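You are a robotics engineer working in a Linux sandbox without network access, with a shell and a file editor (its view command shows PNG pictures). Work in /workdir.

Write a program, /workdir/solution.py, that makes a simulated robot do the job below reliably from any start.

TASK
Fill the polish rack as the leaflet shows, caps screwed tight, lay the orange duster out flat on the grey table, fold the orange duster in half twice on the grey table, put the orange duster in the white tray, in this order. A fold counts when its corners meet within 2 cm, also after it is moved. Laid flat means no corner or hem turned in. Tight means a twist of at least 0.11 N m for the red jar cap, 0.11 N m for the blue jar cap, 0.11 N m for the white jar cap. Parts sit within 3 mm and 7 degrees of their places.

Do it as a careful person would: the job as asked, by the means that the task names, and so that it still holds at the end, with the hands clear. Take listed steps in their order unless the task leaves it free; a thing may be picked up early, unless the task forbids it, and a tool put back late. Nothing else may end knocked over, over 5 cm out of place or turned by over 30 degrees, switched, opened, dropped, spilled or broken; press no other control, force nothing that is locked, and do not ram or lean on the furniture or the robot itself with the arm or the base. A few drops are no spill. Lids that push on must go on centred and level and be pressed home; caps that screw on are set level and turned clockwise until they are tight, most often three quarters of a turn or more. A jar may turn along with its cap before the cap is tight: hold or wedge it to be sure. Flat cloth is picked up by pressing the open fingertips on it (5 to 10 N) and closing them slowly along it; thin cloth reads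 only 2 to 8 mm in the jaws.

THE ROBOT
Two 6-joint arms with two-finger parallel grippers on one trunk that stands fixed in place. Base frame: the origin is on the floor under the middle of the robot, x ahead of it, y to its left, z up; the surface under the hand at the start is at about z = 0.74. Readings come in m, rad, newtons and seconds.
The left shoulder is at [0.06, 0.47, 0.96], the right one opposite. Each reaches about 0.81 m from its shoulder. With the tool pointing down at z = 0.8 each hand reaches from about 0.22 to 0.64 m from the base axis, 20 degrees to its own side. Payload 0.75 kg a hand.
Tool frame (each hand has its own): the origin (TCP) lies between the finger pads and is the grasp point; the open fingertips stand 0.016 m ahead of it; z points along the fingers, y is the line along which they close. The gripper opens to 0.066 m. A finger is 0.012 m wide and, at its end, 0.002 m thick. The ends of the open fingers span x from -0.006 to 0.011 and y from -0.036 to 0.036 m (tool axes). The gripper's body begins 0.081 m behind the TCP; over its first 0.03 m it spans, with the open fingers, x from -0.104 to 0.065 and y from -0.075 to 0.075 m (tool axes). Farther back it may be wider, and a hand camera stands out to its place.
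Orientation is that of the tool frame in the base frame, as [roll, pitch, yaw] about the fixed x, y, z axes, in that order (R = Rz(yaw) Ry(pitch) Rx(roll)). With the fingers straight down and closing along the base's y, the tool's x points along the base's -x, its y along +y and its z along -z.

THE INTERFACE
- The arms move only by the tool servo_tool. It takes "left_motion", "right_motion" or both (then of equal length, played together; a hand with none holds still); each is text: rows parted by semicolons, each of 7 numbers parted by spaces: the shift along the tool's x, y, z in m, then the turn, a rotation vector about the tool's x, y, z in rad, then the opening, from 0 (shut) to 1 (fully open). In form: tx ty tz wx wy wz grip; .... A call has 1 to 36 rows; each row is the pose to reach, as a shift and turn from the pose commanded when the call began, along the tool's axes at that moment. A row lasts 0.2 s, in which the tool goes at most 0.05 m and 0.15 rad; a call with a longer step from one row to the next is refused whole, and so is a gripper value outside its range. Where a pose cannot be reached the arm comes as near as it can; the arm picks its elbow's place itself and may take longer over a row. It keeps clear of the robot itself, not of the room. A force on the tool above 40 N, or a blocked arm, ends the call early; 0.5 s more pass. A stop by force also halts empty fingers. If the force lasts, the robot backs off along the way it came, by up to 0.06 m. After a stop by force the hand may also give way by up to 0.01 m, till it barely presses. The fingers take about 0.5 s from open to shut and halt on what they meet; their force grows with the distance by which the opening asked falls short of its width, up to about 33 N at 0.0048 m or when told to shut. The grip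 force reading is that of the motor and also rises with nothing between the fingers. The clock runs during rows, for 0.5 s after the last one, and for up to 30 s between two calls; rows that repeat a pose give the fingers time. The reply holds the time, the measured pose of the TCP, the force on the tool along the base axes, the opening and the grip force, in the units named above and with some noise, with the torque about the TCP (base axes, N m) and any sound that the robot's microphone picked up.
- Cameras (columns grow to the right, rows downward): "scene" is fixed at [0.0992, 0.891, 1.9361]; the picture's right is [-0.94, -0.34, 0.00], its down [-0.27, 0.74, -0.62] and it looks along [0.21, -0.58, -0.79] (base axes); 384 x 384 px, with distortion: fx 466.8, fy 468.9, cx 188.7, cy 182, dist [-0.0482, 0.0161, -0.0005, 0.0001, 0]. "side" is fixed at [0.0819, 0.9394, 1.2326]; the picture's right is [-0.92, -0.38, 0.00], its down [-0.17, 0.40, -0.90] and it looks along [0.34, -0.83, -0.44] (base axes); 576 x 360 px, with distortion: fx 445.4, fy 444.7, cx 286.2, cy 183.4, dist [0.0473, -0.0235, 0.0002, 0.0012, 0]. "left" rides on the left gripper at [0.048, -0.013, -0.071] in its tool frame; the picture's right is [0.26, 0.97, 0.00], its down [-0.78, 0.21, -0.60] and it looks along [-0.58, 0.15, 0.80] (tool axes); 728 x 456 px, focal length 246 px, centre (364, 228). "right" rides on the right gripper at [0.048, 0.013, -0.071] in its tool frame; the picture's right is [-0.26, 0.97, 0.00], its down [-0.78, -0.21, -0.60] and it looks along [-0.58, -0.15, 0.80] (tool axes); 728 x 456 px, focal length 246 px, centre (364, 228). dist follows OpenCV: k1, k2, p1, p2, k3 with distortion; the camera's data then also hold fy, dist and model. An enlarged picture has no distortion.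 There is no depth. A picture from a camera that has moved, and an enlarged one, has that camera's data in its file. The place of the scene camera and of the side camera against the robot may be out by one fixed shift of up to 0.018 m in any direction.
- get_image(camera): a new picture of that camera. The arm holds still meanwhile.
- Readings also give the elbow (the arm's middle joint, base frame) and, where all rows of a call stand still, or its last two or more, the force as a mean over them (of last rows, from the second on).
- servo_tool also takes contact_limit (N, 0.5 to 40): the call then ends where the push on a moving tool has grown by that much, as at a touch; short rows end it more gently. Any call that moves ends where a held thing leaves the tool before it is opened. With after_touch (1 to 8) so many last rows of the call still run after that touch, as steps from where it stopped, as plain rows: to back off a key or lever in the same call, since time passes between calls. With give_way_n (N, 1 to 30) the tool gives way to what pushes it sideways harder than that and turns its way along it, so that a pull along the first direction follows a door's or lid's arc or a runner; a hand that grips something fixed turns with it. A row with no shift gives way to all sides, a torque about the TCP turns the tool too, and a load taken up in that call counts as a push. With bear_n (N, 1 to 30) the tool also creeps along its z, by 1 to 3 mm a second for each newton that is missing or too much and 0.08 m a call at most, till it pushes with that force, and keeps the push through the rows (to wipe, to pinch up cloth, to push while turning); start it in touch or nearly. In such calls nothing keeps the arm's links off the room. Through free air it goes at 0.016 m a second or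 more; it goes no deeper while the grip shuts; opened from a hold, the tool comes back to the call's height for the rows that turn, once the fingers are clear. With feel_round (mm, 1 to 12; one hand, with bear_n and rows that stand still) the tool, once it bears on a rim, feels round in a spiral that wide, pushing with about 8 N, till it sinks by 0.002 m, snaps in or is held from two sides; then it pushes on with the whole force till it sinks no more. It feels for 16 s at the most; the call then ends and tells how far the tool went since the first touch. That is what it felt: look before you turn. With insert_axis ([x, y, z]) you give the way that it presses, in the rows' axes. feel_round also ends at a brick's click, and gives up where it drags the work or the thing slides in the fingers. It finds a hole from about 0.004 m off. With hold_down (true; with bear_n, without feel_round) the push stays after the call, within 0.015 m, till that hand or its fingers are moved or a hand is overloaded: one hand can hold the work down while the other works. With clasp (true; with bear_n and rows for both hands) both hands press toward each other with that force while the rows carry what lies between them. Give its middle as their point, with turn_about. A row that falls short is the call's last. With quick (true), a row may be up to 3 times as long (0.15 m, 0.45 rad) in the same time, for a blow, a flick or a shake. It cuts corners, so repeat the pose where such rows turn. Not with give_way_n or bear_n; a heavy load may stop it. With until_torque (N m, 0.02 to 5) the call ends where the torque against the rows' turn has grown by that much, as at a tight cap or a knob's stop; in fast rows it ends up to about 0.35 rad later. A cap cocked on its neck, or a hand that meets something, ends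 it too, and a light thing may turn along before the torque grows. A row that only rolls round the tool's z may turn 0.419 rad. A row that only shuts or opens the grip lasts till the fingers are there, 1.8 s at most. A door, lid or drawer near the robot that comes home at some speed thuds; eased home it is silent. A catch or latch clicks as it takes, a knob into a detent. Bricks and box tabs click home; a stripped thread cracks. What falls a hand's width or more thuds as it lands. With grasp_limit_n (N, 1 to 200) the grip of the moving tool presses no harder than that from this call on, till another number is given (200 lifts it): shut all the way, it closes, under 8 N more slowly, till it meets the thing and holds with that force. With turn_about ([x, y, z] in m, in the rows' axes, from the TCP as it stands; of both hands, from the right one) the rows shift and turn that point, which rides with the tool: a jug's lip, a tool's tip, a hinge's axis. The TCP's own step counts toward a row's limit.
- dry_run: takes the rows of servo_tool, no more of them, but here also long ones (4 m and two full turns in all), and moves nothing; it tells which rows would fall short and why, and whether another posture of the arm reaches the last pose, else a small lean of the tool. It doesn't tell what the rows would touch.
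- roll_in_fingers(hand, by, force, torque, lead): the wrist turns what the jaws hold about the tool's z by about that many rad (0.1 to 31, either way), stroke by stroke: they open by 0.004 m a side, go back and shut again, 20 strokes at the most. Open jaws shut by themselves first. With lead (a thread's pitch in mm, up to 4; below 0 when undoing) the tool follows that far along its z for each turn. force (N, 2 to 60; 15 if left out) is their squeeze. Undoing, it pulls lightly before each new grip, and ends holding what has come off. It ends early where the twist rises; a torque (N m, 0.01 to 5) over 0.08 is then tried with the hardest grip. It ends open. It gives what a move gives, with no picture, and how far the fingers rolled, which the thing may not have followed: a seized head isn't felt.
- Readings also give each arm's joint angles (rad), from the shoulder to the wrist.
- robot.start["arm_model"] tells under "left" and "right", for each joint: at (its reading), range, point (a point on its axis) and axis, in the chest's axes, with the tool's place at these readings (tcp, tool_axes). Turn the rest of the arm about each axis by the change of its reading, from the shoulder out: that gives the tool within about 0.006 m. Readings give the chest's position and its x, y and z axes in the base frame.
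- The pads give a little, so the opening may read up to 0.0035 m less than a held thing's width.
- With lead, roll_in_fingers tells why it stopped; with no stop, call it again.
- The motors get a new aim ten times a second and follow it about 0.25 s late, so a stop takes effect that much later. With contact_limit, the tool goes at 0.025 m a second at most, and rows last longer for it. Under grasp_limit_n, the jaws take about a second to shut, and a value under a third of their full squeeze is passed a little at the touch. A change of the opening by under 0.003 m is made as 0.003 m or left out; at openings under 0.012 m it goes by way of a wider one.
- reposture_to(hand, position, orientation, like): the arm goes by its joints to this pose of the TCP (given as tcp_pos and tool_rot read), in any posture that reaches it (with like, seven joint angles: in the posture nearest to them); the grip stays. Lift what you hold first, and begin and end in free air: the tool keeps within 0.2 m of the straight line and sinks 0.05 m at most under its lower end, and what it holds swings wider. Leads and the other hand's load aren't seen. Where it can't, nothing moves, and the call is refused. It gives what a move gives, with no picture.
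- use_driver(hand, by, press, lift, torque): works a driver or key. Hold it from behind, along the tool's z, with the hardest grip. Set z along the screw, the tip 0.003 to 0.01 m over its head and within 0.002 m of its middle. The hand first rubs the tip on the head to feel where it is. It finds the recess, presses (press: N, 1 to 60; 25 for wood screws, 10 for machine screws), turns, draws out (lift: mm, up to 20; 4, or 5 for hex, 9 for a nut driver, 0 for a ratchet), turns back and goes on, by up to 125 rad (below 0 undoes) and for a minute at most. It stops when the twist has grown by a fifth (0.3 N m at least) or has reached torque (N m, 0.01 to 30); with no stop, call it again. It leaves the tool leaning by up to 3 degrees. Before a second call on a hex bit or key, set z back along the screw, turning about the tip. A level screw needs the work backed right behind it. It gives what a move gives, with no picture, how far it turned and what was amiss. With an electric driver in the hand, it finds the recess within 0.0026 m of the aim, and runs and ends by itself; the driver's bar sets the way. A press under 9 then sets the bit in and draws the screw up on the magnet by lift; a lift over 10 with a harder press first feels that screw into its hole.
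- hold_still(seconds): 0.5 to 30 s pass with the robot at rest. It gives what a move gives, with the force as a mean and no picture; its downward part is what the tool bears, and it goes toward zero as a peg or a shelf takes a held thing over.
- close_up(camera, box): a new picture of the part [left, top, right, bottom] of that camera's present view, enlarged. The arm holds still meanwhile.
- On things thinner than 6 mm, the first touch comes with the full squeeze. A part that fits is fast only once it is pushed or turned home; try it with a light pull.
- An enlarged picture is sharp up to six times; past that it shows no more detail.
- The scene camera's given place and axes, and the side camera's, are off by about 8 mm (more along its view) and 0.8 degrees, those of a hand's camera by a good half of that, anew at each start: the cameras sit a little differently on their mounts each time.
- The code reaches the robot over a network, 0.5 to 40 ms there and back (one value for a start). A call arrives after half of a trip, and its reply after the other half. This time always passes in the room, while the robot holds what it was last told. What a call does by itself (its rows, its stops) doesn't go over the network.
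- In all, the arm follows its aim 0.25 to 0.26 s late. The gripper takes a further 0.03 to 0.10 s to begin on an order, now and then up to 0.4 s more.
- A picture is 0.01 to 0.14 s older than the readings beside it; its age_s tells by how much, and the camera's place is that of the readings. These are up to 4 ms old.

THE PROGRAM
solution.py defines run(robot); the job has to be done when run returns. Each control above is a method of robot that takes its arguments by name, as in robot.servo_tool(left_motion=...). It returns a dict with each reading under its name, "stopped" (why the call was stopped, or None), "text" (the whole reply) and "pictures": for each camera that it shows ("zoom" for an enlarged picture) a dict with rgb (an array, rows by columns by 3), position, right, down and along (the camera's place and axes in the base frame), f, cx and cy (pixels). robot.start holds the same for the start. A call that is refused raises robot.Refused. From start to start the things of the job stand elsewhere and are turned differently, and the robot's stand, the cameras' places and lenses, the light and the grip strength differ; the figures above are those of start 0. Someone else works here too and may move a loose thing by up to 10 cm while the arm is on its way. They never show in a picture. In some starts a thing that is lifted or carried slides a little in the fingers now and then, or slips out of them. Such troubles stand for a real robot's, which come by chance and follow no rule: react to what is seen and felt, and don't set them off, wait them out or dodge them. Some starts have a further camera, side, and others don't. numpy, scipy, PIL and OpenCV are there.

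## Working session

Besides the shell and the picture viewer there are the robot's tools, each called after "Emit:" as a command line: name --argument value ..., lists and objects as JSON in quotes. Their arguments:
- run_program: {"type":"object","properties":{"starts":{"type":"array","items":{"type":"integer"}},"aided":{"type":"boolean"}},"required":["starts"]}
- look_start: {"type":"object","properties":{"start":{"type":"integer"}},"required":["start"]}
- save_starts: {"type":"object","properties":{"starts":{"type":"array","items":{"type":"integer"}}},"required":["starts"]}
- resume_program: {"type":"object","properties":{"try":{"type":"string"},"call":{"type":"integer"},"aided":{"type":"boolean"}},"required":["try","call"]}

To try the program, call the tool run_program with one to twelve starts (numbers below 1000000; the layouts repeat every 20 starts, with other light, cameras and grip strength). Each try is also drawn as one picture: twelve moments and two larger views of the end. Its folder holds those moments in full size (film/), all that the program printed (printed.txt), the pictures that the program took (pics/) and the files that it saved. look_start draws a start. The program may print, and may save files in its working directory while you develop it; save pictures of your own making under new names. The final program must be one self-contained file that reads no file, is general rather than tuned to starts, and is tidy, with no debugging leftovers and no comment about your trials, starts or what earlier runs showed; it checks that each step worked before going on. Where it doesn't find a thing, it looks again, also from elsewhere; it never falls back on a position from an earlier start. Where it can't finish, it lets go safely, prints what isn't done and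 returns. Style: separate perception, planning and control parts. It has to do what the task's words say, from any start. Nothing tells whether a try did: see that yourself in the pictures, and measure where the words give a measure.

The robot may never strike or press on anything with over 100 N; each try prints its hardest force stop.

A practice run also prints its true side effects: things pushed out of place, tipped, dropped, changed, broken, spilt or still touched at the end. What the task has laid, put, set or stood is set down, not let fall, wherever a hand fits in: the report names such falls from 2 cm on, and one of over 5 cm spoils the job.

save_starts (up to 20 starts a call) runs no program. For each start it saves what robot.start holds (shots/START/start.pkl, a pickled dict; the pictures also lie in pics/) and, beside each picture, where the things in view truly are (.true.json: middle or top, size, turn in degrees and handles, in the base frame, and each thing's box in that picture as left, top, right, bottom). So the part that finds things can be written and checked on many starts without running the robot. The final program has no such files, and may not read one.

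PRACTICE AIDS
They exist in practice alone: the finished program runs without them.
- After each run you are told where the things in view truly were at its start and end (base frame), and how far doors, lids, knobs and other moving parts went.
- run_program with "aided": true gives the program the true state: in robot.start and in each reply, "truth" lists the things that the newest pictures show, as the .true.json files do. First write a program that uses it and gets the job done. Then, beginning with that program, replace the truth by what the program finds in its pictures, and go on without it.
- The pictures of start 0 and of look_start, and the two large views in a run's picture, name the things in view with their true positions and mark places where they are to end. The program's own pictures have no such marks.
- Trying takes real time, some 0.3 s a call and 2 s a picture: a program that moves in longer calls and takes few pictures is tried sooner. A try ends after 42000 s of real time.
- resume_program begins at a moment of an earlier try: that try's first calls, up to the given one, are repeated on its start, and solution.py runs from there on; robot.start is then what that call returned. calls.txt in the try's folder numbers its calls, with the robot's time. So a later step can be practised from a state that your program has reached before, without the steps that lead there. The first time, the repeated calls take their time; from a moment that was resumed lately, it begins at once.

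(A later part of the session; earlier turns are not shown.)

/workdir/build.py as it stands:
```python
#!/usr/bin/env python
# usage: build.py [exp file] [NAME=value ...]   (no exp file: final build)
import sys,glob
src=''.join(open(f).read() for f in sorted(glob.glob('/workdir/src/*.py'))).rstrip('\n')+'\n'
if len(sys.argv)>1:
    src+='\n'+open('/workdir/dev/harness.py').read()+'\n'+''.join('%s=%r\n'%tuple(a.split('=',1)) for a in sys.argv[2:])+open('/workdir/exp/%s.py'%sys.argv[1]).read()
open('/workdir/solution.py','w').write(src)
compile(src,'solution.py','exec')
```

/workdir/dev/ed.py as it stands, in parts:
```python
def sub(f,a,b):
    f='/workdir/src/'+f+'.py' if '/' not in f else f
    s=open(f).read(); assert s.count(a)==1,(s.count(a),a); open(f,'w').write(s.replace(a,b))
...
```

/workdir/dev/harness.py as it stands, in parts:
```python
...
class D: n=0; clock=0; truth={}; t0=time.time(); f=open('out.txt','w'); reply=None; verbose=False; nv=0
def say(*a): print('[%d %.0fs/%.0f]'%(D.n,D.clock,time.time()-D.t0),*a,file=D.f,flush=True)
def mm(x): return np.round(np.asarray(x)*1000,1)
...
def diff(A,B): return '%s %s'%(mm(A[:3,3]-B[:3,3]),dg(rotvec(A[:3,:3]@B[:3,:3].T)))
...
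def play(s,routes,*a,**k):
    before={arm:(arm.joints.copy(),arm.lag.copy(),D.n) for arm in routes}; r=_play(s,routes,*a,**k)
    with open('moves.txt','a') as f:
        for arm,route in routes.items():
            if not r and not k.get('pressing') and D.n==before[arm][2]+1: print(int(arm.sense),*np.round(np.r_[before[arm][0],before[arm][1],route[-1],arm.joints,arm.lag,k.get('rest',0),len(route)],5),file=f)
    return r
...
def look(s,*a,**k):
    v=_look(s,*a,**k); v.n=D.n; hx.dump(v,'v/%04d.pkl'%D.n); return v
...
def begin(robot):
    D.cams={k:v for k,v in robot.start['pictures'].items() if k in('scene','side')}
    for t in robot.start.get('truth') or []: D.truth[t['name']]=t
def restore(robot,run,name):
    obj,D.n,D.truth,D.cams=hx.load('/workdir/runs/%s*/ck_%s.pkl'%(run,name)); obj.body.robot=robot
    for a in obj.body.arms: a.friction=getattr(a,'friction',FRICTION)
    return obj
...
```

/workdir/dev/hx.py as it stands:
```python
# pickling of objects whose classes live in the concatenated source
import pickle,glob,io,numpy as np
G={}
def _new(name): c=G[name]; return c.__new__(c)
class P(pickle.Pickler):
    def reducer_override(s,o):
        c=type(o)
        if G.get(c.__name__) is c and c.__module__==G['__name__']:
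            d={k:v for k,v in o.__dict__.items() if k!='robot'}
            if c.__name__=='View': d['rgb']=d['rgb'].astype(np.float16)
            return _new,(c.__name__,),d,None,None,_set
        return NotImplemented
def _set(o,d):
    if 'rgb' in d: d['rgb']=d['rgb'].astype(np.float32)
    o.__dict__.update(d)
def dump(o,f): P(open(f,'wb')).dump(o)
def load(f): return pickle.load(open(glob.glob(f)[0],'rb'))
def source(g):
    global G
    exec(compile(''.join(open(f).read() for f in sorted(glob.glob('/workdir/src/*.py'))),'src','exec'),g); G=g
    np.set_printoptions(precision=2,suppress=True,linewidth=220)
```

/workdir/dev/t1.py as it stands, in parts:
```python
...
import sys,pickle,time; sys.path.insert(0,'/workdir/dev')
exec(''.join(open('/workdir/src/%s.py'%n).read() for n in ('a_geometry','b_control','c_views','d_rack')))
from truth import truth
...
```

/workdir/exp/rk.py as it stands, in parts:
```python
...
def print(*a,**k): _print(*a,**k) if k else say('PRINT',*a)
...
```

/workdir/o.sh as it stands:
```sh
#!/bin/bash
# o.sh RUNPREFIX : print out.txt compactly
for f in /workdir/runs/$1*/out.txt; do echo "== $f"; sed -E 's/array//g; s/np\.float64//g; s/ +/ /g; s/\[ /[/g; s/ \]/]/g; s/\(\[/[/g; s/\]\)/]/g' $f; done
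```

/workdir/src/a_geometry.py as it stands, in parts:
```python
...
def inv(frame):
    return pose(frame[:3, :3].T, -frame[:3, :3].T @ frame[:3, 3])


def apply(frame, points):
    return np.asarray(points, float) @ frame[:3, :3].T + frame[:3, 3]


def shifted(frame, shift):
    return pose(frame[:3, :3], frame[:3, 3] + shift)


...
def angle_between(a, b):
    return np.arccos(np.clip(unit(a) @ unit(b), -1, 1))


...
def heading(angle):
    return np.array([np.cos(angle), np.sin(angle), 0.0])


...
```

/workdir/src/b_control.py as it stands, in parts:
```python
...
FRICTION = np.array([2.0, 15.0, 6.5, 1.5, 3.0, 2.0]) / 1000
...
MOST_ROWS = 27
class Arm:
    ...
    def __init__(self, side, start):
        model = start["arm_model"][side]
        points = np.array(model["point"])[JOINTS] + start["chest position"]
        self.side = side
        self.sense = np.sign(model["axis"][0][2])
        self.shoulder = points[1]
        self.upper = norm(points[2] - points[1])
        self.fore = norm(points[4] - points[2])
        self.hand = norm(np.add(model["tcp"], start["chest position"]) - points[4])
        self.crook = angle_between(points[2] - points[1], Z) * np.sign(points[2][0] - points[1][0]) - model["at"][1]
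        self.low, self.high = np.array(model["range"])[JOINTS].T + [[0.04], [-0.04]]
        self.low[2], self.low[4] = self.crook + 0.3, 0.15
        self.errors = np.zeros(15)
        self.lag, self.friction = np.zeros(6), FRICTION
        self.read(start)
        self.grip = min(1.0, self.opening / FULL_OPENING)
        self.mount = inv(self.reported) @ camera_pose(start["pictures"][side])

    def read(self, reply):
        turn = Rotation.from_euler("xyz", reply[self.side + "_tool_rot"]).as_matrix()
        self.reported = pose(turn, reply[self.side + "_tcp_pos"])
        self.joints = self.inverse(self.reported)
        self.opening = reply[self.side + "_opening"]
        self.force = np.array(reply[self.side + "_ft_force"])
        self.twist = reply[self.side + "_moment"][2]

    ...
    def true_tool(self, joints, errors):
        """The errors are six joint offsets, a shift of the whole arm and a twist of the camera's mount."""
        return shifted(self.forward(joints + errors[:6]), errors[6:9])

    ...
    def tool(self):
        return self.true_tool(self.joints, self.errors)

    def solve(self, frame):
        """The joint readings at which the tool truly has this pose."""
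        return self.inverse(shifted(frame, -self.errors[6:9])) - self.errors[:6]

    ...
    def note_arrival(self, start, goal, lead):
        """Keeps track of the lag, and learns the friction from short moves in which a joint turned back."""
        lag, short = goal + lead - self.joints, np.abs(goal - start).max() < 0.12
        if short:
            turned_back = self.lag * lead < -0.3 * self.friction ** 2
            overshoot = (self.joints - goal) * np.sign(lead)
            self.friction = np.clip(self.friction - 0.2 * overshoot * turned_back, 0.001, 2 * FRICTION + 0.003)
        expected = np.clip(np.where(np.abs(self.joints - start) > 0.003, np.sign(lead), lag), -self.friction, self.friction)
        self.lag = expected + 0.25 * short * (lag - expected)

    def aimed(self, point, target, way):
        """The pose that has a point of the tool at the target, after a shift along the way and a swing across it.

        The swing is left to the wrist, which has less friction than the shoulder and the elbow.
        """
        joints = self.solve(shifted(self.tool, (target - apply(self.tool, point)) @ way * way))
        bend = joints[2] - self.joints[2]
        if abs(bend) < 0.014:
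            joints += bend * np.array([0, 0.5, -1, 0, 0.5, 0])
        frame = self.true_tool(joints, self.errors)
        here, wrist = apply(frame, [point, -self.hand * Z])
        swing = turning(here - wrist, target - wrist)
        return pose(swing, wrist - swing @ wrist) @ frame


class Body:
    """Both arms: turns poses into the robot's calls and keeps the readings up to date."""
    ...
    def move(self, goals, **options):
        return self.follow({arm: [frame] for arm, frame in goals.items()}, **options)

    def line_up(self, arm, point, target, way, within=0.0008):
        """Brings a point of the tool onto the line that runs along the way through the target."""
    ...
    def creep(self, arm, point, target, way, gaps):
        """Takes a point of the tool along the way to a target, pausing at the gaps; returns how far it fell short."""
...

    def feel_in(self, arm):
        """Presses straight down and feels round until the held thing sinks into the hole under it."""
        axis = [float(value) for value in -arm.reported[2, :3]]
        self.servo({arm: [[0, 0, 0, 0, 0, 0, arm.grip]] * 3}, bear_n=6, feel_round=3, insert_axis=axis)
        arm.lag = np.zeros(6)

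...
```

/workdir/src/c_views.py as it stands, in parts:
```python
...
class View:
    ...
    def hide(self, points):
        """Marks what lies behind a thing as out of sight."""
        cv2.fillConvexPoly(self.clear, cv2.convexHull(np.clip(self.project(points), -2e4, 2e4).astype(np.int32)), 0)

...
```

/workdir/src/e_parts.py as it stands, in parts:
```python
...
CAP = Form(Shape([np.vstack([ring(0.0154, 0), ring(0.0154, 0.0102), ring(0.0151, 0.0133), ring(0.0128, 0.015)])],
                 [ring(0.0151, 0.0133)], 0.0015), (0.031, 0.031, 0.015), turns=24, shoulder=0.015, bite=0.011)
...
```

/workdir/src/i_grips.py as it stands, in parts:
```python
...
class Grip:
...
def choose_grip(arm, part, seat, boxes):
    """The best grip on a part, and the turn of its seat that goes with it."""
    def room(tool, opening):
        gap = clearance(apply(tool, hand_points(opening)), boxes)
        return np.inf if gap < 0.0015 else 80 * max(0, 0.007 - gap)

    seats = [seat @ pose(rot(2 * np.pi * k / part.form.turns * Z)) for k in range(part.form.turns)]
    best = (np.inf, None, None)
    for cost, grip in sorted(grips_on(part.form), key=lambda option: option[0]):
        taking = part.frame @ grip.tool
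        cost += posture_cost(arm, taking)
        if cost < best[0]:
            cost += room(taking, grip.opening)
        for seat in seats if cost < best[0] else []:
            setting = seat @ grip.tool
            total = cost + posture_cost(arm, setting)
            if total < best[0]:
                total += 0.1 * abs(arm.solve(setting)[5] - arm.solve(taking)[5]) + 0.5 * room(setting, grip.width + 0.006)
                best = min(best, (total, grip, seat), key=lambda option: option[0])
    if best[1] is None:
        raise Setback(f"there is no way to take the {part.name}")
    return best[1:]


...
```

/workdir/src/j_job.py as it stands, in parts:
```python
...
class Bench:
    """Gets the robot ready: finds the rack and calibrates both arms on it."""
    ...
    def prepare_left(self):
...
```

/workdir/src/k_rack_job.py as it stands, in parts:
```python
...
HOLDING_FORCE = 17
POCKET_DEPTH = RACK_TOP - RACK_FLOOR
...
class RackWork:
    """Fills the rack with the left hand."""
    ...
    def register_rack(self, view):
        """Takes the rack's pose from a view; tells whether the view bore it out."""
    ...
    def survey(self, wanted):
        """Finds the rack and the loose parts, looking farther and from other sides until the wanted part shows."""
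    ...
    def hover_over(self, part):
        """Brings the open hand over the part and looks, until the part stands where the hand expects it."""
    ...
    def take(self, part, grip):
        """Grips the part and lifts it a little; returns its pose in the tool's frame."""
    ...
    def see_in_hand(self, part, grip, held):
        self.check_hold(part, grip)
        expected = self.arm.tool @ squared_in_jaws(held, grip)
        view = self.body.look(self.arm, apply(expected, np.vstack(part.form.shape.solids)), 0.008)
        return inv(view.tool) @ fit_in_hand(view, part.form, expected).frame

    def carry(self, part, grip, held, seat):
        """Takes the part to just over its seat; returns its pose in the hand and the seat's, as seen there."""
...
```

View /workdir/view/m.png

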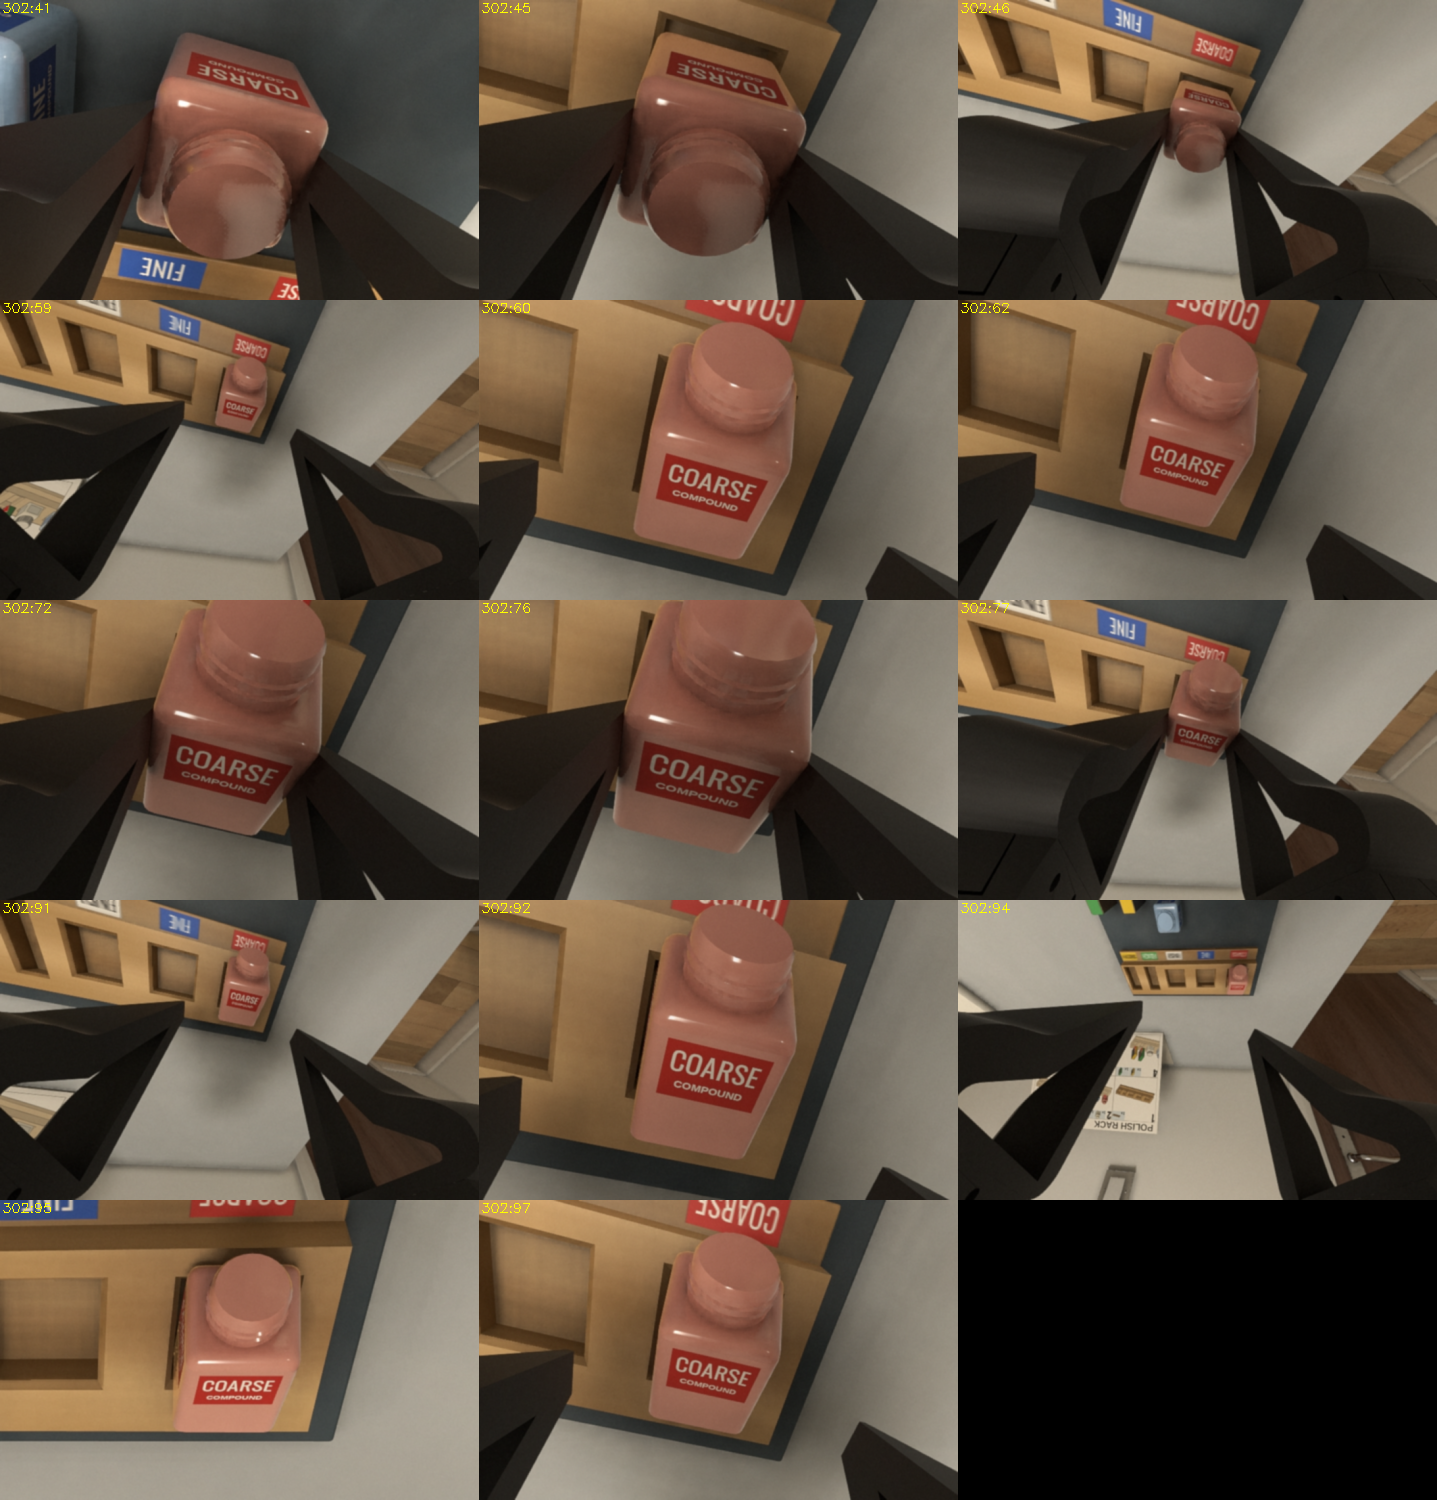

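```bash
cd /workdir && ./o.sh 041_start303 | cut -c1-200 | grep -n "SEAT\|PRINT" | head; ./o.sh 041_start303 | cut -c1-200 | awk '/SEAT blue cap/{f=1} f' | head -42; ./o.sh 041_start310 | cut -c1-200 | awk '/SEAT finish jar/{f=1} f' | head -62
```

```text
24:[58 100s/131] SEAT coarse jar ([1. , 1.5, 0.], 0.0, 0, {}, [0.58, 0.305], -90.0)
40:[88 130s/165] SEAT fine jar ([0. , 0.5, 0.], 0.0, 0, {}, [0.58, 0.305], -90.0)
60:[123 175s/227] SEAT finish jar ([-8. , 0.5, 2.], 90.0, 57, {}, [0.581, 0.305], -90.0)
92:[178 256s/320] SEAT red cap ([0., 0., 23.], 'yaw', -79.0, 'tilt', 0, {}, 'jar', [0.587, 0.401, 0.783], -93.0, 0, 'rack', [0.582, 0.305], -90.0)
124:[234 336s/411] SEAT blue cap ([0., 0., 23.], 'yaw', -176.0, 'tilt', 0, {}, 'jar', [0.586, 0.341, 0.783], -93.0, 0, 'rack', [0.581, 0.305], -91.0)
141:[264 378s/460] PRINT Trying again, as the white cap is not on its jar.
160:[297 443s/526] PRINT Trying again, as there is no way to take the white cap.
176:[320 489s/573] PRINT Trying again, as there is no way to take the white cap.
193:[350 558s/644] PRINT Trying again, as the white cap was not found.
210:[381 626s/711] PRINT Trying again, as the white cap was not found.
[234 336s/411] SEAT blue cap ([0., 0., 23.], 'yaw', -176.0, 'tilt', 0, {}, 'jar', [0.586, 0.341, 0.783], -93.0, 0, 'rack', [0.581, 0.305], -91.0)
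[234 336s/411] choose_grip ('white cap', '[409.5 336.7 746.6] y0 t4.0', 'w', 0.031, 0.043, [0., 0., -15.], 'roll', 11.4, 22.4)
[238 341s/416] creep ((16.0), [-0.7, -0.6, 14.1], [-4.7, 1.7, 3.2])
[238 341s/416] line_up ([-0.7, -0.6, 14.1], 0.8, [1.7, 19. , 12. , 4. , 3.1, 5.7])
[241 344s/418] creep (np.int64(0), [0.7, -0.2, 0.2], [-7. , 3.4, 3.4])
[241 344s/418] line_up ([0.7, -0.2, 0.2], 1.0, [1.7, 19. , 12. , 2.2, 3.1, 4.1])
[244 347s/421] fit_in_hand ((0.61), (0.98), '[-0.4 -1. -0.6] [1. -0.1 0.]')
[248 352s/428] fit_in_hand ((0.63), (0.9), '[-0.3 -0.9 0.8] [1. -0.6 0.]')
[249 352s/429] rack True 0.71 0.72 [0.2 -0.4 0.] [-0.1 0. -0.]
[251 354s/431] creep ((8.5), [0. , 0.3, 9.2], [-10.7, 3.9, 1.1])
[251 354s/431] line_up ([0. , 0.3, 9.2], 1.9, [1.7, 18.7, 8.9, 1.9, 3.5, 3.7])
[253 356s/434] creep ((-1.0), [0.6, -0.1, 2.], [-16.3, 7. , 5.3])
[254 357s/435] creep ((-1.0), [1. , -0.3, 1.8], [3.4, -1.4, 7.8])
[255 362s/443] roll (False, 1.7, 0.04, [-1.5, -3.7, 7.1])
[256 364s/448] roll (False, (1.11), 0.07, [-15.2, 4. , 5.])
[262 376s/458] creep (np.int64(0), [1.2, -0. , 1.6], [4.2, -1.9, 3.1])
[263 376s/459] line_up ([-0.2, 0.6, 1.2], 0.2, [1.7, 20.1, 8.9, 1.9, 3.6, 3.7])
[264 378s/460] PRINT Trying again, as the white cap is not on its jar.
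[268 382s/463] rack True 0.57 0.48 [0.6 0.9 0.3] [-0. 0. -0.3]
[269 382s/464] fit_in_seat [(1.0, 0.28), (1.0, 0.24), (1.0, 0.26)], False)
[272 388s/468] rack True 0.78 0.57 [-1.6 -1.1 0.3] [-0.2 -0. 0.2]
[273 388s/469] fit_in_seat [(1.0, 0.36), (1.0, 0.37), (1.0, 0.46)], False)
[275 391s/471] rack True 0.85 0.7 [1. 0.7 -0.7] [0.1 -0. 0.1]
[276 391s/472] fit_in_seat [(1.0, 0.4), (1.0, 0.34), (1.0, 0.38)], False)
[276 391s/472] height_over_seat ('white cap', None)
[282 403s/482] rack True 0.81 0.57 [-0.9 0.3 0.9] [-0.1 -0.1 -0.1]
[282 403s/482] rack True 0.71 0.6 [-0.8 0.3 -3.7] [0.2 0.2 0.]
[282 403s/483] rack True 0.66 0.57 [1.4 -1.3 1.8] [-0.1 0. 0.]
[289 423s/502] rack True 0.75 0.5 [-2.2 1.5 1.6] [0.1 0.1 -0.2]
[289 423s/502] rack True 0.69 0.5 [0.4 -0.1 0.4] [0.1 0. 0.2]
[289 423s/502] rack True 0.74 0.5 [0.5 -1.2 1.3] [-0. -0.1 0.]
[297 443s/521] rack True 0.8 0.55 [1.4 0.8 -1.5] [-0. 0.1 0.2]
[297 443s/521] rack True 0.82 0.61 [-0.3 -0.4 -0.4] [-0.2 -0. -0.2]
[297 443s/521] rack True 0.71 0.53 [-1.3 -0.1 0.1] [0. 0.2 -0.1]
[297 443s/526] survey [('white cap', '[772.8 166.8 747.3] y2 t25.4'), ('rough block', '[444.1 177.6 743.7] y0 t1.9'), ('smooth block', '[445.9 217.1 748.3] y-2 t9.4')]
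[297 443s/526] choose_grip Setback there is no way to take the white cap
[297 443s/526] PRINT Trying again, as there is no way to take the white cap.
[300 450s/531] rack True 0.72 0.55 [0.1 0.4 -0.4] [0.1 0.1 0.]
[301 450s/532] fit_in_seat [(1.0, 0.32), (1.0, 0.37), (1.0, 0.3)], False)
[303 454s/534] rack True 0.79 0.55 [-0.6 -0.4 2.2] [-0.1 0. 0.1]
[304 454s/535] fit_in_seat [(1.0, 0.44), (1.0, 0.31), (1.0, 0.41)], False)
[306 456s/537] rack True 0.84 0.68 [1.9 0.2 -2.2] [0.1 -0.1 0.1]
[116 155s/196] SEAT finish jar ([1. , 0.5, 0.], 0.0, 0, {}, [0.531, 0.355], -90.0)
[116 155s/196] choose_grip ('red cap', '[363.1 334.1 748.4] y0 t4.1', 'w', 0.031, 0.043, [0., 0., -15.], 'roll', 4.1, 1.3)
[120 160s/200] creep ((16.0), [0. , -0.8, 15.1], [-5.7, 1.8, 3.7])
[120 160s/200] line_up ([0. , -0.8, 15.1], 0.7, [2. , 19.5, 8. , 3. , 5.5, 4.8])
[123 163s/202] creep (np.int64(0), [0.4, -0.4, 0.1], [-5.1, 1.3, 5.4])
[123 163s/202] line_up ([0.4, -0.4, 0.1], 0.8, [2. , 19.5, 8. , 1.7, 5.5, 3.3])
[126 165s/207] fit_in_hand ((0.64), (0.96), '[0.2 -0.5 -0.5] [0.6 0.1 0.]')
[130 171s/214] fit_in_hand ((0.66), (0.88), '[-0. -0.5 0.7] [0.1 -0.3 -0.]')
[131 171s/215] rack True 0.36 0.76 [0.2 -0.5 -0.2] [0. -0. 0.]
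[133 173s/217] creep ((8.5), [-0.6, -0.5, 6.7], [-5. , 0.5, 1.8])
[133 173s/217] line_up ([-0.6, -0.5, 6.7], 0.2, [2.3, 20.4, 7.8, 2.6, 3.9, 3.6])
[135 175s/220] creep ((-1.0), [-0.5, 0.2, -0.6], [-4.4, 0.2, 3.2])
[135 175s/220] creep ((-1.0), [-0.5, 0.2, -0.6], [-4.4, 0.2, 3.2])
[139 182s/225] creep (np.int64(0), [-1. , 0.4, -1.7], [-7.3, 0.4, 2.4])
[141 184s/227] line_up ([0.1, 0.6, -1.3], 0.3, [2.3, 19.6, 7.8, 3.1, 3.9, 4.3])
[143 189s/234] roll (False, 1.7, -0.01, [-3.2, 0.5, -0.7])
[144 193s/243] roll (False, 1.7, -0.01, [-3.2, -0.5, 0.6])
[145 197s/249] roll (False, (1.58), 0.02, [-3.4, 0.3, 0.1])
[151 209s/258] creep (np.int64(0), [-0.7, -0.1, -1.5], [-11.1, -0.1, 0.3])
[151 209s/258] line_up ([-0.7, -0.1, -1.5], 0.5, [2.3, 20.2, 7.8, 3.1, 1.7, 4.3])
[153 214s/266] roll (False, 1.7, -0.01, [-7.8, 1. , 2.])
[154 218s/273] roll (False, 1.7, -0.02, [-0.4, 1. , 1.5])
[155 220s/277] call servo_tool {'until_torque': 0.12} stopped in row 9 (left hand): the torque grew by the amount asked; the commanded pose is now the measured one []
[155 220s/277] roll (True, (1.6), -0.19, [6.8, -1.4, 2.6])
[156 221s/279] roll (False, 0.1, 0.14, [-0.7, -0.9, -1.])
[157 221s/280] roll (False, 0.1, 0.11, [2.1, -0.9, 0.7])
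[158 222s/281] roll (False, 0.1, 0.14, [3.4, -0.1, 0.7])
[159 223s/282] roll (False, 0.1, 0.35, [1.7, -1.1, 0.3])
[160 224s/283] roll (False, 0.1, 0.34, [7.3, 0. , 0.5])
[165 234s/291] creep (np.int64(0), [-0.4, 0. , 0.5], [-3.1, -0.9, 3.2])
[165 234s/291] line_up ([-0.4, 0. , 0.5], 0.4, [2.3, 20.5, 7.8, 3.1, 1.7, 4.3])
[167 237s/294] call servo_tool {'until_torque': 0.12} stopped in row 3 (left hand): the torque grew by the amount asked; the commanded pose is now the measured one []
[167 237s/294] roll (True, 1.7, -0.1, [5.1, -1. , 2.8])
[168 237s/295] roll (False, 0.1, 0.09, [-1.7, 0.5, -1.])
[169 238s/297] roll (False, 0.1, 0.26, [2.9, 0. , 1.])
[170 239s/298] roll (False, 0.1, 0.22, [-1.5, 0.6, -1.8])
[171 240s/299] roll (False, 0.1, 0.12, [-3.9, 1.7, -0.7])
[172 240s/300] roll (False, 0.1, 0.18, [-4.2, 0.4, -1.3])
[173 244s/306] call servo_tool {'until_torque': 0.12} stopped in row 9 (left hand): the torque grew by the amount asked; the commanded pose is now the measured one []
[173 244s/306] roll (True, 1.7, -0.1, [1.3, -0.1, 1.3])
[174 245s/308] roll (False, 0.1, 0.04, [-1.5, 1.2, -0.3])
[175 246s/309] roll (False, 0.1, 0.05, [0. , 1.4, 1.5])
[176 246s/311] roll (False, 0.1, 0.1, [3.9, 0.8, -0.2])
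[177 247s/312] call servo_tool {} stopped in row 1 (left hand): the held thing left the tool; the commanded pose is now the measured one []
[177 247s/312] roll (True, 0.1, -0.02, [0.6, 2.4, -1.2])
[178 248s/313] roll (False, 0.1, 0.07, [5.7, -0.4, 0.6])
[179 251s/317] roll (False, 1.7, 0.04, [-3. , 0.1, 0.1])
[180 253s/319] roll (False, (1.24), 0.01, [-0.7, -0.3, 1.2])
[185 265s/333] creep (np.int64(0), [-4.2, 2.6, -13.4], [-6.2, -0.3, 2.7])
[189 268s/337] line_up ([0.5, -0.5, -14.7], 1.0, [2.3, 14.7, 7.8, 3.8, 1.6, 2.5])
[190 270s/339] PRINT Trying again, as the red cap is not on its jar.
[195 274s/343] rack False 0.38 0.15 [0. 0. 0.] [0. 0. 0.]
[198 281s/348] rack False 0.82 0.22 [0. 0. 0.] [0. 0. 0.]
[200 283s/350] rack False 0.88 0.21 [0. 0. 0.] [0. 0. 0.]
[200 283s/350] height_over_seat ('red cap', None)
[206 294s/359] rack False 0.79 0.24 [0. 0. 0.] [0. 0. 0.]
[206 294s/359] rack False 0.71 0.25 [0. 0. 0.] [0. 0. 0.]
[206 294s/359] rack False 0.71 0.25 [0. 0. 0.] [0. 0. 0.]
[215 317s/386] rack True 0.66 0.48 [-2.7 0.5 0.6] [0. 0. 0.1]
[215 317s/386] rack True 0.8 0.46 [1.4 0.3 1.4] [-0.1 0.1 -0.2]
[215 317s/386] rack True 0.75 0.49 [-0.4 -0.6 3.5] [-0. 0. 0.]
[221 338s/409] rack True 0.83 0.54 [2.6 0. -6.6] [0. 0. 0.5]
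```

```bash
cd /workdir && ./o.sh 04 | grep fit_in_hand | sed -E 's/.*fit_in_hand//' | awk '{print}' | python -c "
import sys,re
import numpy as np
R=[[float(x) for x in re.findall(r'-?\d+\.\d*',l)] for l in sys.stdin]
R=np.array(R); print(len(R)); big=R[(np.abs(R[:,2:5]).max(1)>2)|(np.abs(R[:,5:]).max(1)>4)]; np.set_printoptions(suppress=True,linewidth=200); print(big)"
cat dev/ed.py; ./o.sh 04 | grep "fit_in_seat\|SEAT" | cut -c1-130 | awk '/fit_in_seat/{a=$0} /SEAT/{print a; print $0}' | sed -E 's/^\[[^]]*\] //' | cut -c1-100 | paste - - | cut -c1-190
```

```text
93
[[ 0.65  0.86  0.6  -0.7  -2.9   0.2  -2.4   0.5 ]
 [ 0.72  0.82  2.3   0.   -3.2   2.3   8.2  -0.2 ]
 [ 0.78  0.48 -3.2  -1.5   4.4   1.5  -6.5  -1.  ]
 [ 0.8   0.48 -5.2  -2.    6.5   1.3  -6.8   0.7 ]
 [ 0.81  0.45 -5.4  -2.6  -0.8   1.6  -9.    1.9 ]
 [ 0.74  0.82  1.7  -1.2   4.1   0.8   4.8   0.6 ]
 [ 0.65  0.81 -1.4  -0.9  -0.5   1.2  10.8   0.3 ]
 [ 0.64  0.82  1.6  -0.7  -1.1   0.2  10.7   0.  ]]
def sub(f,a,b):
    f='/workdir/src/'+f+'.py' if '/' not in f else f
    s=open(f).read(); assert s.count(a)==1,(s.count(a),a); open(f,'w').write(s.replace(a,b))
def between(f,a,b,new):
    f='/workdir/src/'+f+'.py' if '/' not in f else f
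    s=open(f).read(); i=s.index(a); j=s.index(b,i+1) if b else len(s); open(f,'w').write(s[:i]+new+s[j:])
	SEAT coarse jar ([0. , 1.5, 0.], 1.0, 0, {}, [0.58, 0.305], -90.0)
	SEAT fine jar ([1. , 0.5, 0.], 1.0, 0, {}, [0.58, 0.305], -90.0)
	SEAT finish jar ([0. , -0.5, 0.], 0.0, 0, {}, [0.581, 0.305], -90.0)
	SEAT red cap ([0., 0., 23.], 'yaw', -78.0, 'tilt', 0, {}, 'jar', [0.587, 0.401, 0.783], -92.0, 0, 'r
	SEAT blue cap ([0., 0., 23.], 'yaw', 57.0, 'tilt', 0, {}, 'jar', [0.587, 0.341, 0.783], -93.0, 0, 'r
	SEAT white cap ([0., 0., 23.], 'yaw', -93.0, 'tilt', 0, {}, 'jar', [0.587, 0.281, 0.783], -93.0, 0, 
	SEAT rough block ([0.3, -0.4, -0.5], 0.0, 0, {}, [0.583, 0.305], -91.0)
	SEAT smooth block ([2. , 0.6, -0.5], 1.0, 0, {}, [0.583, 0.304], -91.0)
	SEAT coarse jar ([1. , 0.5, 0.], 2.0, 0, {}, [0.53, 0.255], -90.0)
	SEAT fine jar ([0. , 0.5, 0.], 2.0, 0, {}, [0.53, 0.255], -90.0)
	SEAT finish jar ([0. , 0.5, 0.], 182.0, 0, {}, [0.53, 0.255], -90.0)
	SEAT red cap ([0., 0., 23.], 'yaw', -65.0, 'tilt', 0, {}, 'jar', [0.536, 0.351, 0.783], -93.0, 0, 'r
	SEAT blue cap ([0., 0., 23.], 'yaw', -59.0, 'tilt', 0, {}, 'jar', [0.536, 0.291, 0.783], -93.0, 0, '
	SEAT white cap ([0., 0., 23.], 'yaw', 155.0, 'tilt', 0, {}, 'jar', [0.536, 0.231, 0.783], 80.0, 0, '
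fit_in_seat [(1.0, 0.75), (1.0, 0.77), (1.0, 0.54)], '[0.3 0.3 0.1] [0.1 0.4 0.1]')	SEAT coarse jar ([1. , 1.5, 0.], 0.0, 0, {}, [0.58, 0.305], -90.0)
fit_in_seat [(1.0, 0.86), (1.0, 0.86), (1.0, 0.5)], '[-0.3 -0.1 -1.1] [0.3 0. 0.5]')	SEAT fine jar ([0. , 0.5, 0.], 0.0, 0, {}, [0.58, 0.305], -90.0)
fit_in_seat [(1.0, 0.54), (1.0, 0.49), (1.0, 0.48)], '[-0.4 0.1 0.7] [0.1 -0.4 0.5]')	SEAT finish jar ([-8. , 0.5, 2.], 90.0, 57, {}, [0.581, 0.305], -90.0)
fit_in_seat [(1.0, 0.86), (1.0, 0.85), (1.0, 0.46)], '[0.5 0.1 -0.1] [-0.1 0.2 0.2]')	SEAT red cap ([0., 0., 23.], 'yaw', -79.0, 'tilt', 0, {}, 'jar', [0.587, 0.401, 0.783], -93.0, 0, 'r
fit_in_seat [(1.0, 0.93), (1.0, 0.89), (1.0, 0.88)], '[0.5 0.1 -0.4] [-0.3 0.2 -0.]')	SEAT blue cap ([0., 0., 23.], 'yaw', -176.0, 'tilt', 0, {}, 'jar', [0.586, 0.341, 0.783], -93.0, 0, 
fit_in_seat [(1.0, 0.8), (1.0, 0.79), (1.0, 0.46)], '[-0.2 -0.1 -0.3] [0. 0.2 1.4]')	SEAT coarse jar ([1. , 0.5, 0.], 181.0, 0, {}, [0.531, 0.355], -90.0)
fit_in_seat [(1.0, 0.83), (1.0, 0.82), (1.0, 0.5)], '[0.4 -0.6 -0.5] [0.1 0.3 0.]')	SEAT fine jar ([0.4, 0.6, 0.], 90.0, 0, {}, [0.531, 0.355], -91.0)
fit_in_seat [(1.0, 0.86), (1.0, 0.88), (1.0, 0.5)], '[-0.1 0.4 -0.6] [0.1 0.2 0.3]')	SEAT finish jar ([0.4, 1.6, 0.], 1.0, 0, {}, [0.531, 0.355], -91.0)
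fit_in_seat [(1.0, 0.86), (1.0, 0.86), (1.0, 0.37)], '[0.2 -0. 0.3] [-0.1 -0.1 0.1]')	SEAT red cap ([0., 0., 23.], 'yaw', -77.0, 'tilt', 0, {}, 'jar', [0.538, 0.451, 0.783], 87.0, 0, 'ra
fit_in_seat [(1.0, 0.8), (1.0, 0.81), (1.0, 0.56)], '[0.4 0.1 -0.3] [-0. 0.3 -0.1]')	SEAT coarse jar ([1. , 0.5, 0.], 270.0, 0, {}, [0.58, 0.305], -90.0)
fit_in_seat [(1.0, 0.83), (1.0, 0.81), (1.0, 0.52)], '[0.1 -0.3 -0.6] [-0. 0.2 1.5]')	SEAT fine jar ([0. , 0.5, 0.], 92.0, 0, {}, [0.58, 0.305], -90.0)
fit_in_seat [(1.0, 0.83), (1.0, 0.84), (1.0, 0.56)], '[0.4 -0.4 -0.6] [0.2 0.2 -0.1]')	SEAT finish jar ([1. , -0.5, 0.], 270.0, 0, {}, [0.58, 0.305], -90.0)
fit_in_seat [(1.0, 0.81), (1.0, 0.84), (1.0, 0.79)], '[0.2 -0. 0.2] [-0.2 -0.1 -0.2]')	SEAT red cap ([0., 0., 23.], 'yaw', -75.0, 'tilt', 0, {}, 'jar', [0.585, 0.401, 0.783], 178.0, 0, 'r
fit_in_seat [(1.0, 0.74), (1.0, 0.73), (1.0, 0.47)], '[-0.4 0. -0.2] [0. 0.4 0.7]')	SEAT coarse jar ([0. , 0.5, 0.], 0.0, 0, {}, [0.531, 0.355], -90.0)
fit_in_seat [(1.0, 0.84), (1.0, 0.84), (1.0, 0.46)], '[0.2 -0.7 -0.7] [0. 0.4 0.6]')	SEAT fine jar ([1. , 0.5, 0.], 90.0, 0, {}, [0.531, 0.355], -90.0)
fit_in_seat [(1.0, 0.88), (1.0, 0.88), (1.0, 0.46)], '[0.3 -0.5 -0.5] [0.1 0.4 0.3]')	SEAT finish jar ([1. , 0.5, 0.], 0.0, 0, {}, [0.531, 0.355], -90.0)
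fit_in_seat [(1.0, 0.81), (1.0, 0.8), (1.0, 0.47)], '[-0.2 0.3 -0.4] [0.1 0.1 1.1]')	SEAT coarse jar ([0. , 1.5, 0.], 1.0, 0, {}, [0.58, 0.305], -90.0)
fit_in_seat [(1.0, 0.87), (1.0, 0.88), (1.0, 0.41)], '[-0.2 0.1 -0.5] [-0.1 0.1 1.6]')	SEAT fine jar ([0. , 0.5, 0.], 92.0, 0, {}, [0.58, 0.305], -90.0)
fit_in_seat [(1.0, 0.91), (1.0, 0.91), (1.0, 0.44)], '[-0.1 -0.2 -0.6] [-0. 0.1 1.5]')	SEAT finish jar ([0. , 0.5, 0.], 182.0, 0, {}, [0.58, 0.305], -90.0)
fit_in_seat [(1.0, 0.92), (1.0, 0.88), (1.0, 0.43)], '[0.2 0. -0.2] [-0.2 -0.2 -0.2]')	SEAT red cap ([0., 0., 23.], 'yaw', -78.0, 'tilt', 0, {}, 'jar', [0.586, 0.401, 0.783], -93.0, 0, 'r
```

```bash
cd /workdir && python - <<'E'
exec(open('dev/ed.py').read())
sub('b_control','''        self.lag, self.friction = np.zeros(6), FRICTION
''','''        self.lag, self.friction, self.reversals = np.zeros(6), FRICTION, np.zeros(6)
''')
sub('b_control','''            self.friction = np.clip(self.friction - 0.2 * overshoot * turned_back, 0.001, 2 * FRICTION + 0.003)
''','''            self.reversals = self.reversals + turned_back
            gain = turned_back * np.maximum(0.15, 1 / (1.5 + self.reversals))
            self.friction = np.clip(self.friction - gain * overshoot, 0.001, 2 * FRICTION + 0.003)
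''')
sub('b_control','''    def feel_in(self, arm):''','''    def stir_down(self, arm, point, target, radius):
        """Lowers a point of the tool to a target in small circles, so that it does not stick on a chamfer."""
        start, goal = arm.joints, arm.solve(arm.aimed(point, target, -Z))
        route = []
        for k, share in enumerate(np.linspace(0, 1, MOST_ROWS - 1)[1:]):
            frame = arm.true_tool(start + share * (goal - start), arm.errors)
            offset = radius * heading(0.4 * np.pi * k) * (share < 1)
            route.append(arm.solve(arm.swung(frame, point, apply(frame, point) + offset)))
        self.play({arm: np.array(route)}, rest=1, pressing=True)
        return (apply(arm.tool, point) - target)[2]

    def warm_up(self, arm):
        """Moves to and fro a little, from which the arm learns its joints' friction."""
        for _ in range(3):
            for shift in ([0.008, 0.008, 0.012], [-0.008, -0.008, -0.012]):
                self.move({arm: shifted(arm.tool, shift)}, speed=0.03, rest=1)

    def feel_in(self, arm):''')
sub('b_control','''        frame = self.true_tool(joints, self.errors)
        here, wrist''','''        return self.swung(self.true_tool(joints, self.errors), point, target)

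    def swung(self, frame, point, target):
        """A pose turned about the wrist so that a point of the tool lies in line with the target."""
        here, wrist''')
sub('i_grips','''+ 0.5 * room(setting, grip.width + 0.006)
''','''+ 0.5 * room(setting, grip.width + 0.006)
                total += ACROSS * abs(setting[1, 1]) * (part.form is not CAP)
''')
sub('i_grips','''PALM =''','''ACROSS = 0.6
PALM =''')
sub('dev/harness.py'.replace('dev/','/workdir/dev/'),"a.friction=getattr(a,'friction',FRICTION)","a.friction=getattr(a,'friction',FRICTION); a.reversals=getattr(a,'reversals',np.zeros(6))")
E
cat > exp/e8.py <<'E'
def main(robot):
    global ACROSS,HOLDING_FORCE
    import re; sn=int(re.search(r'start(\d+)',os.getcwd()).group(1))
    ACROSS=2.0 if sn%2 else -2.0; HOLDING_FORCE=200
    begin(robot); b=Bench(Body(robot)); b.prepare_left(); body=b.body; arm=body.left
    w=RackWork(b); p=w.parts[0]; w.survey(p); grip,seat=w.hover_over(p); body.warm_up(arm); say('friction',mm(arm.friction))
    held,seat=w.carry(p,grip,w.take(p,grip),seat); say('closing',arm.tool[:3,1],'grip',D.reply['left_grasp_force'])
    d=POCKET_DEPTH
    for off,rad in [((0,0),0),((0,0),.0012),((2,0),0),((2,0),.0012),((-2,0),0),((-2,0),.0012),((0,2),0),((0,2),.0012),((0,-2),0),((0,-2),.0012),((3,0),.002),((-3,0),.002),((0,3),.002),((2,-2),.002),((0,0),.002)]:
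        foot,target=held[:3,3],seat[:3,3]+np.r_[off,0]/1000
        body.creep(arm,foot,target,-Z,[d+.006,d+.0025]); body.line_up(arm,foot,target,-Z); e0=apply(arm.tool,foot)-seat[:3,3]-d*Z; f0=arm.force
        short=body.stir_down(arm,foot,target+(d-.006)*Z,rad); e1=apply(arm.tool,foot)-seat[:3,3]-d*Z; f1=arm.force-f0
        body.move({arm:shifted(seat@inv(held),(d+.013)*Z)},speed=.05,rest=1); body.move({arm:shifted(seat@inv(held),(d+.010)*Z)},speed=.05,rest=2)
        h2=w.see_in_hand(p,grip,held); v=body.look(arm); v.hide(apply(v.tool@h2,np.vstack(p.form.shape.solids))); r0=b.rack; turn=inv(w.seat(p))@seat; w.register_rack(v); seat=w.seat(p)@turn
        say(off,rad,'from',mm(e0),'to',mm(e1),'dF',f1,'slid',diff(arm.tool@h2,arm.tool@held),'rack',mm(b.rack[:2,3]-r0[:2,3])); held=h2
        if angle_between(held[:3,2],-Z)>.35: break
        if angle_between(arm.tool[:3,:3]@held[:3,2],Z)>.03: body.move({arm:shifted(seat@inv(held),(d+.012)*Z)},speed=.05,rest=1)
E
./build.py e8
```

```text
(no output)
```

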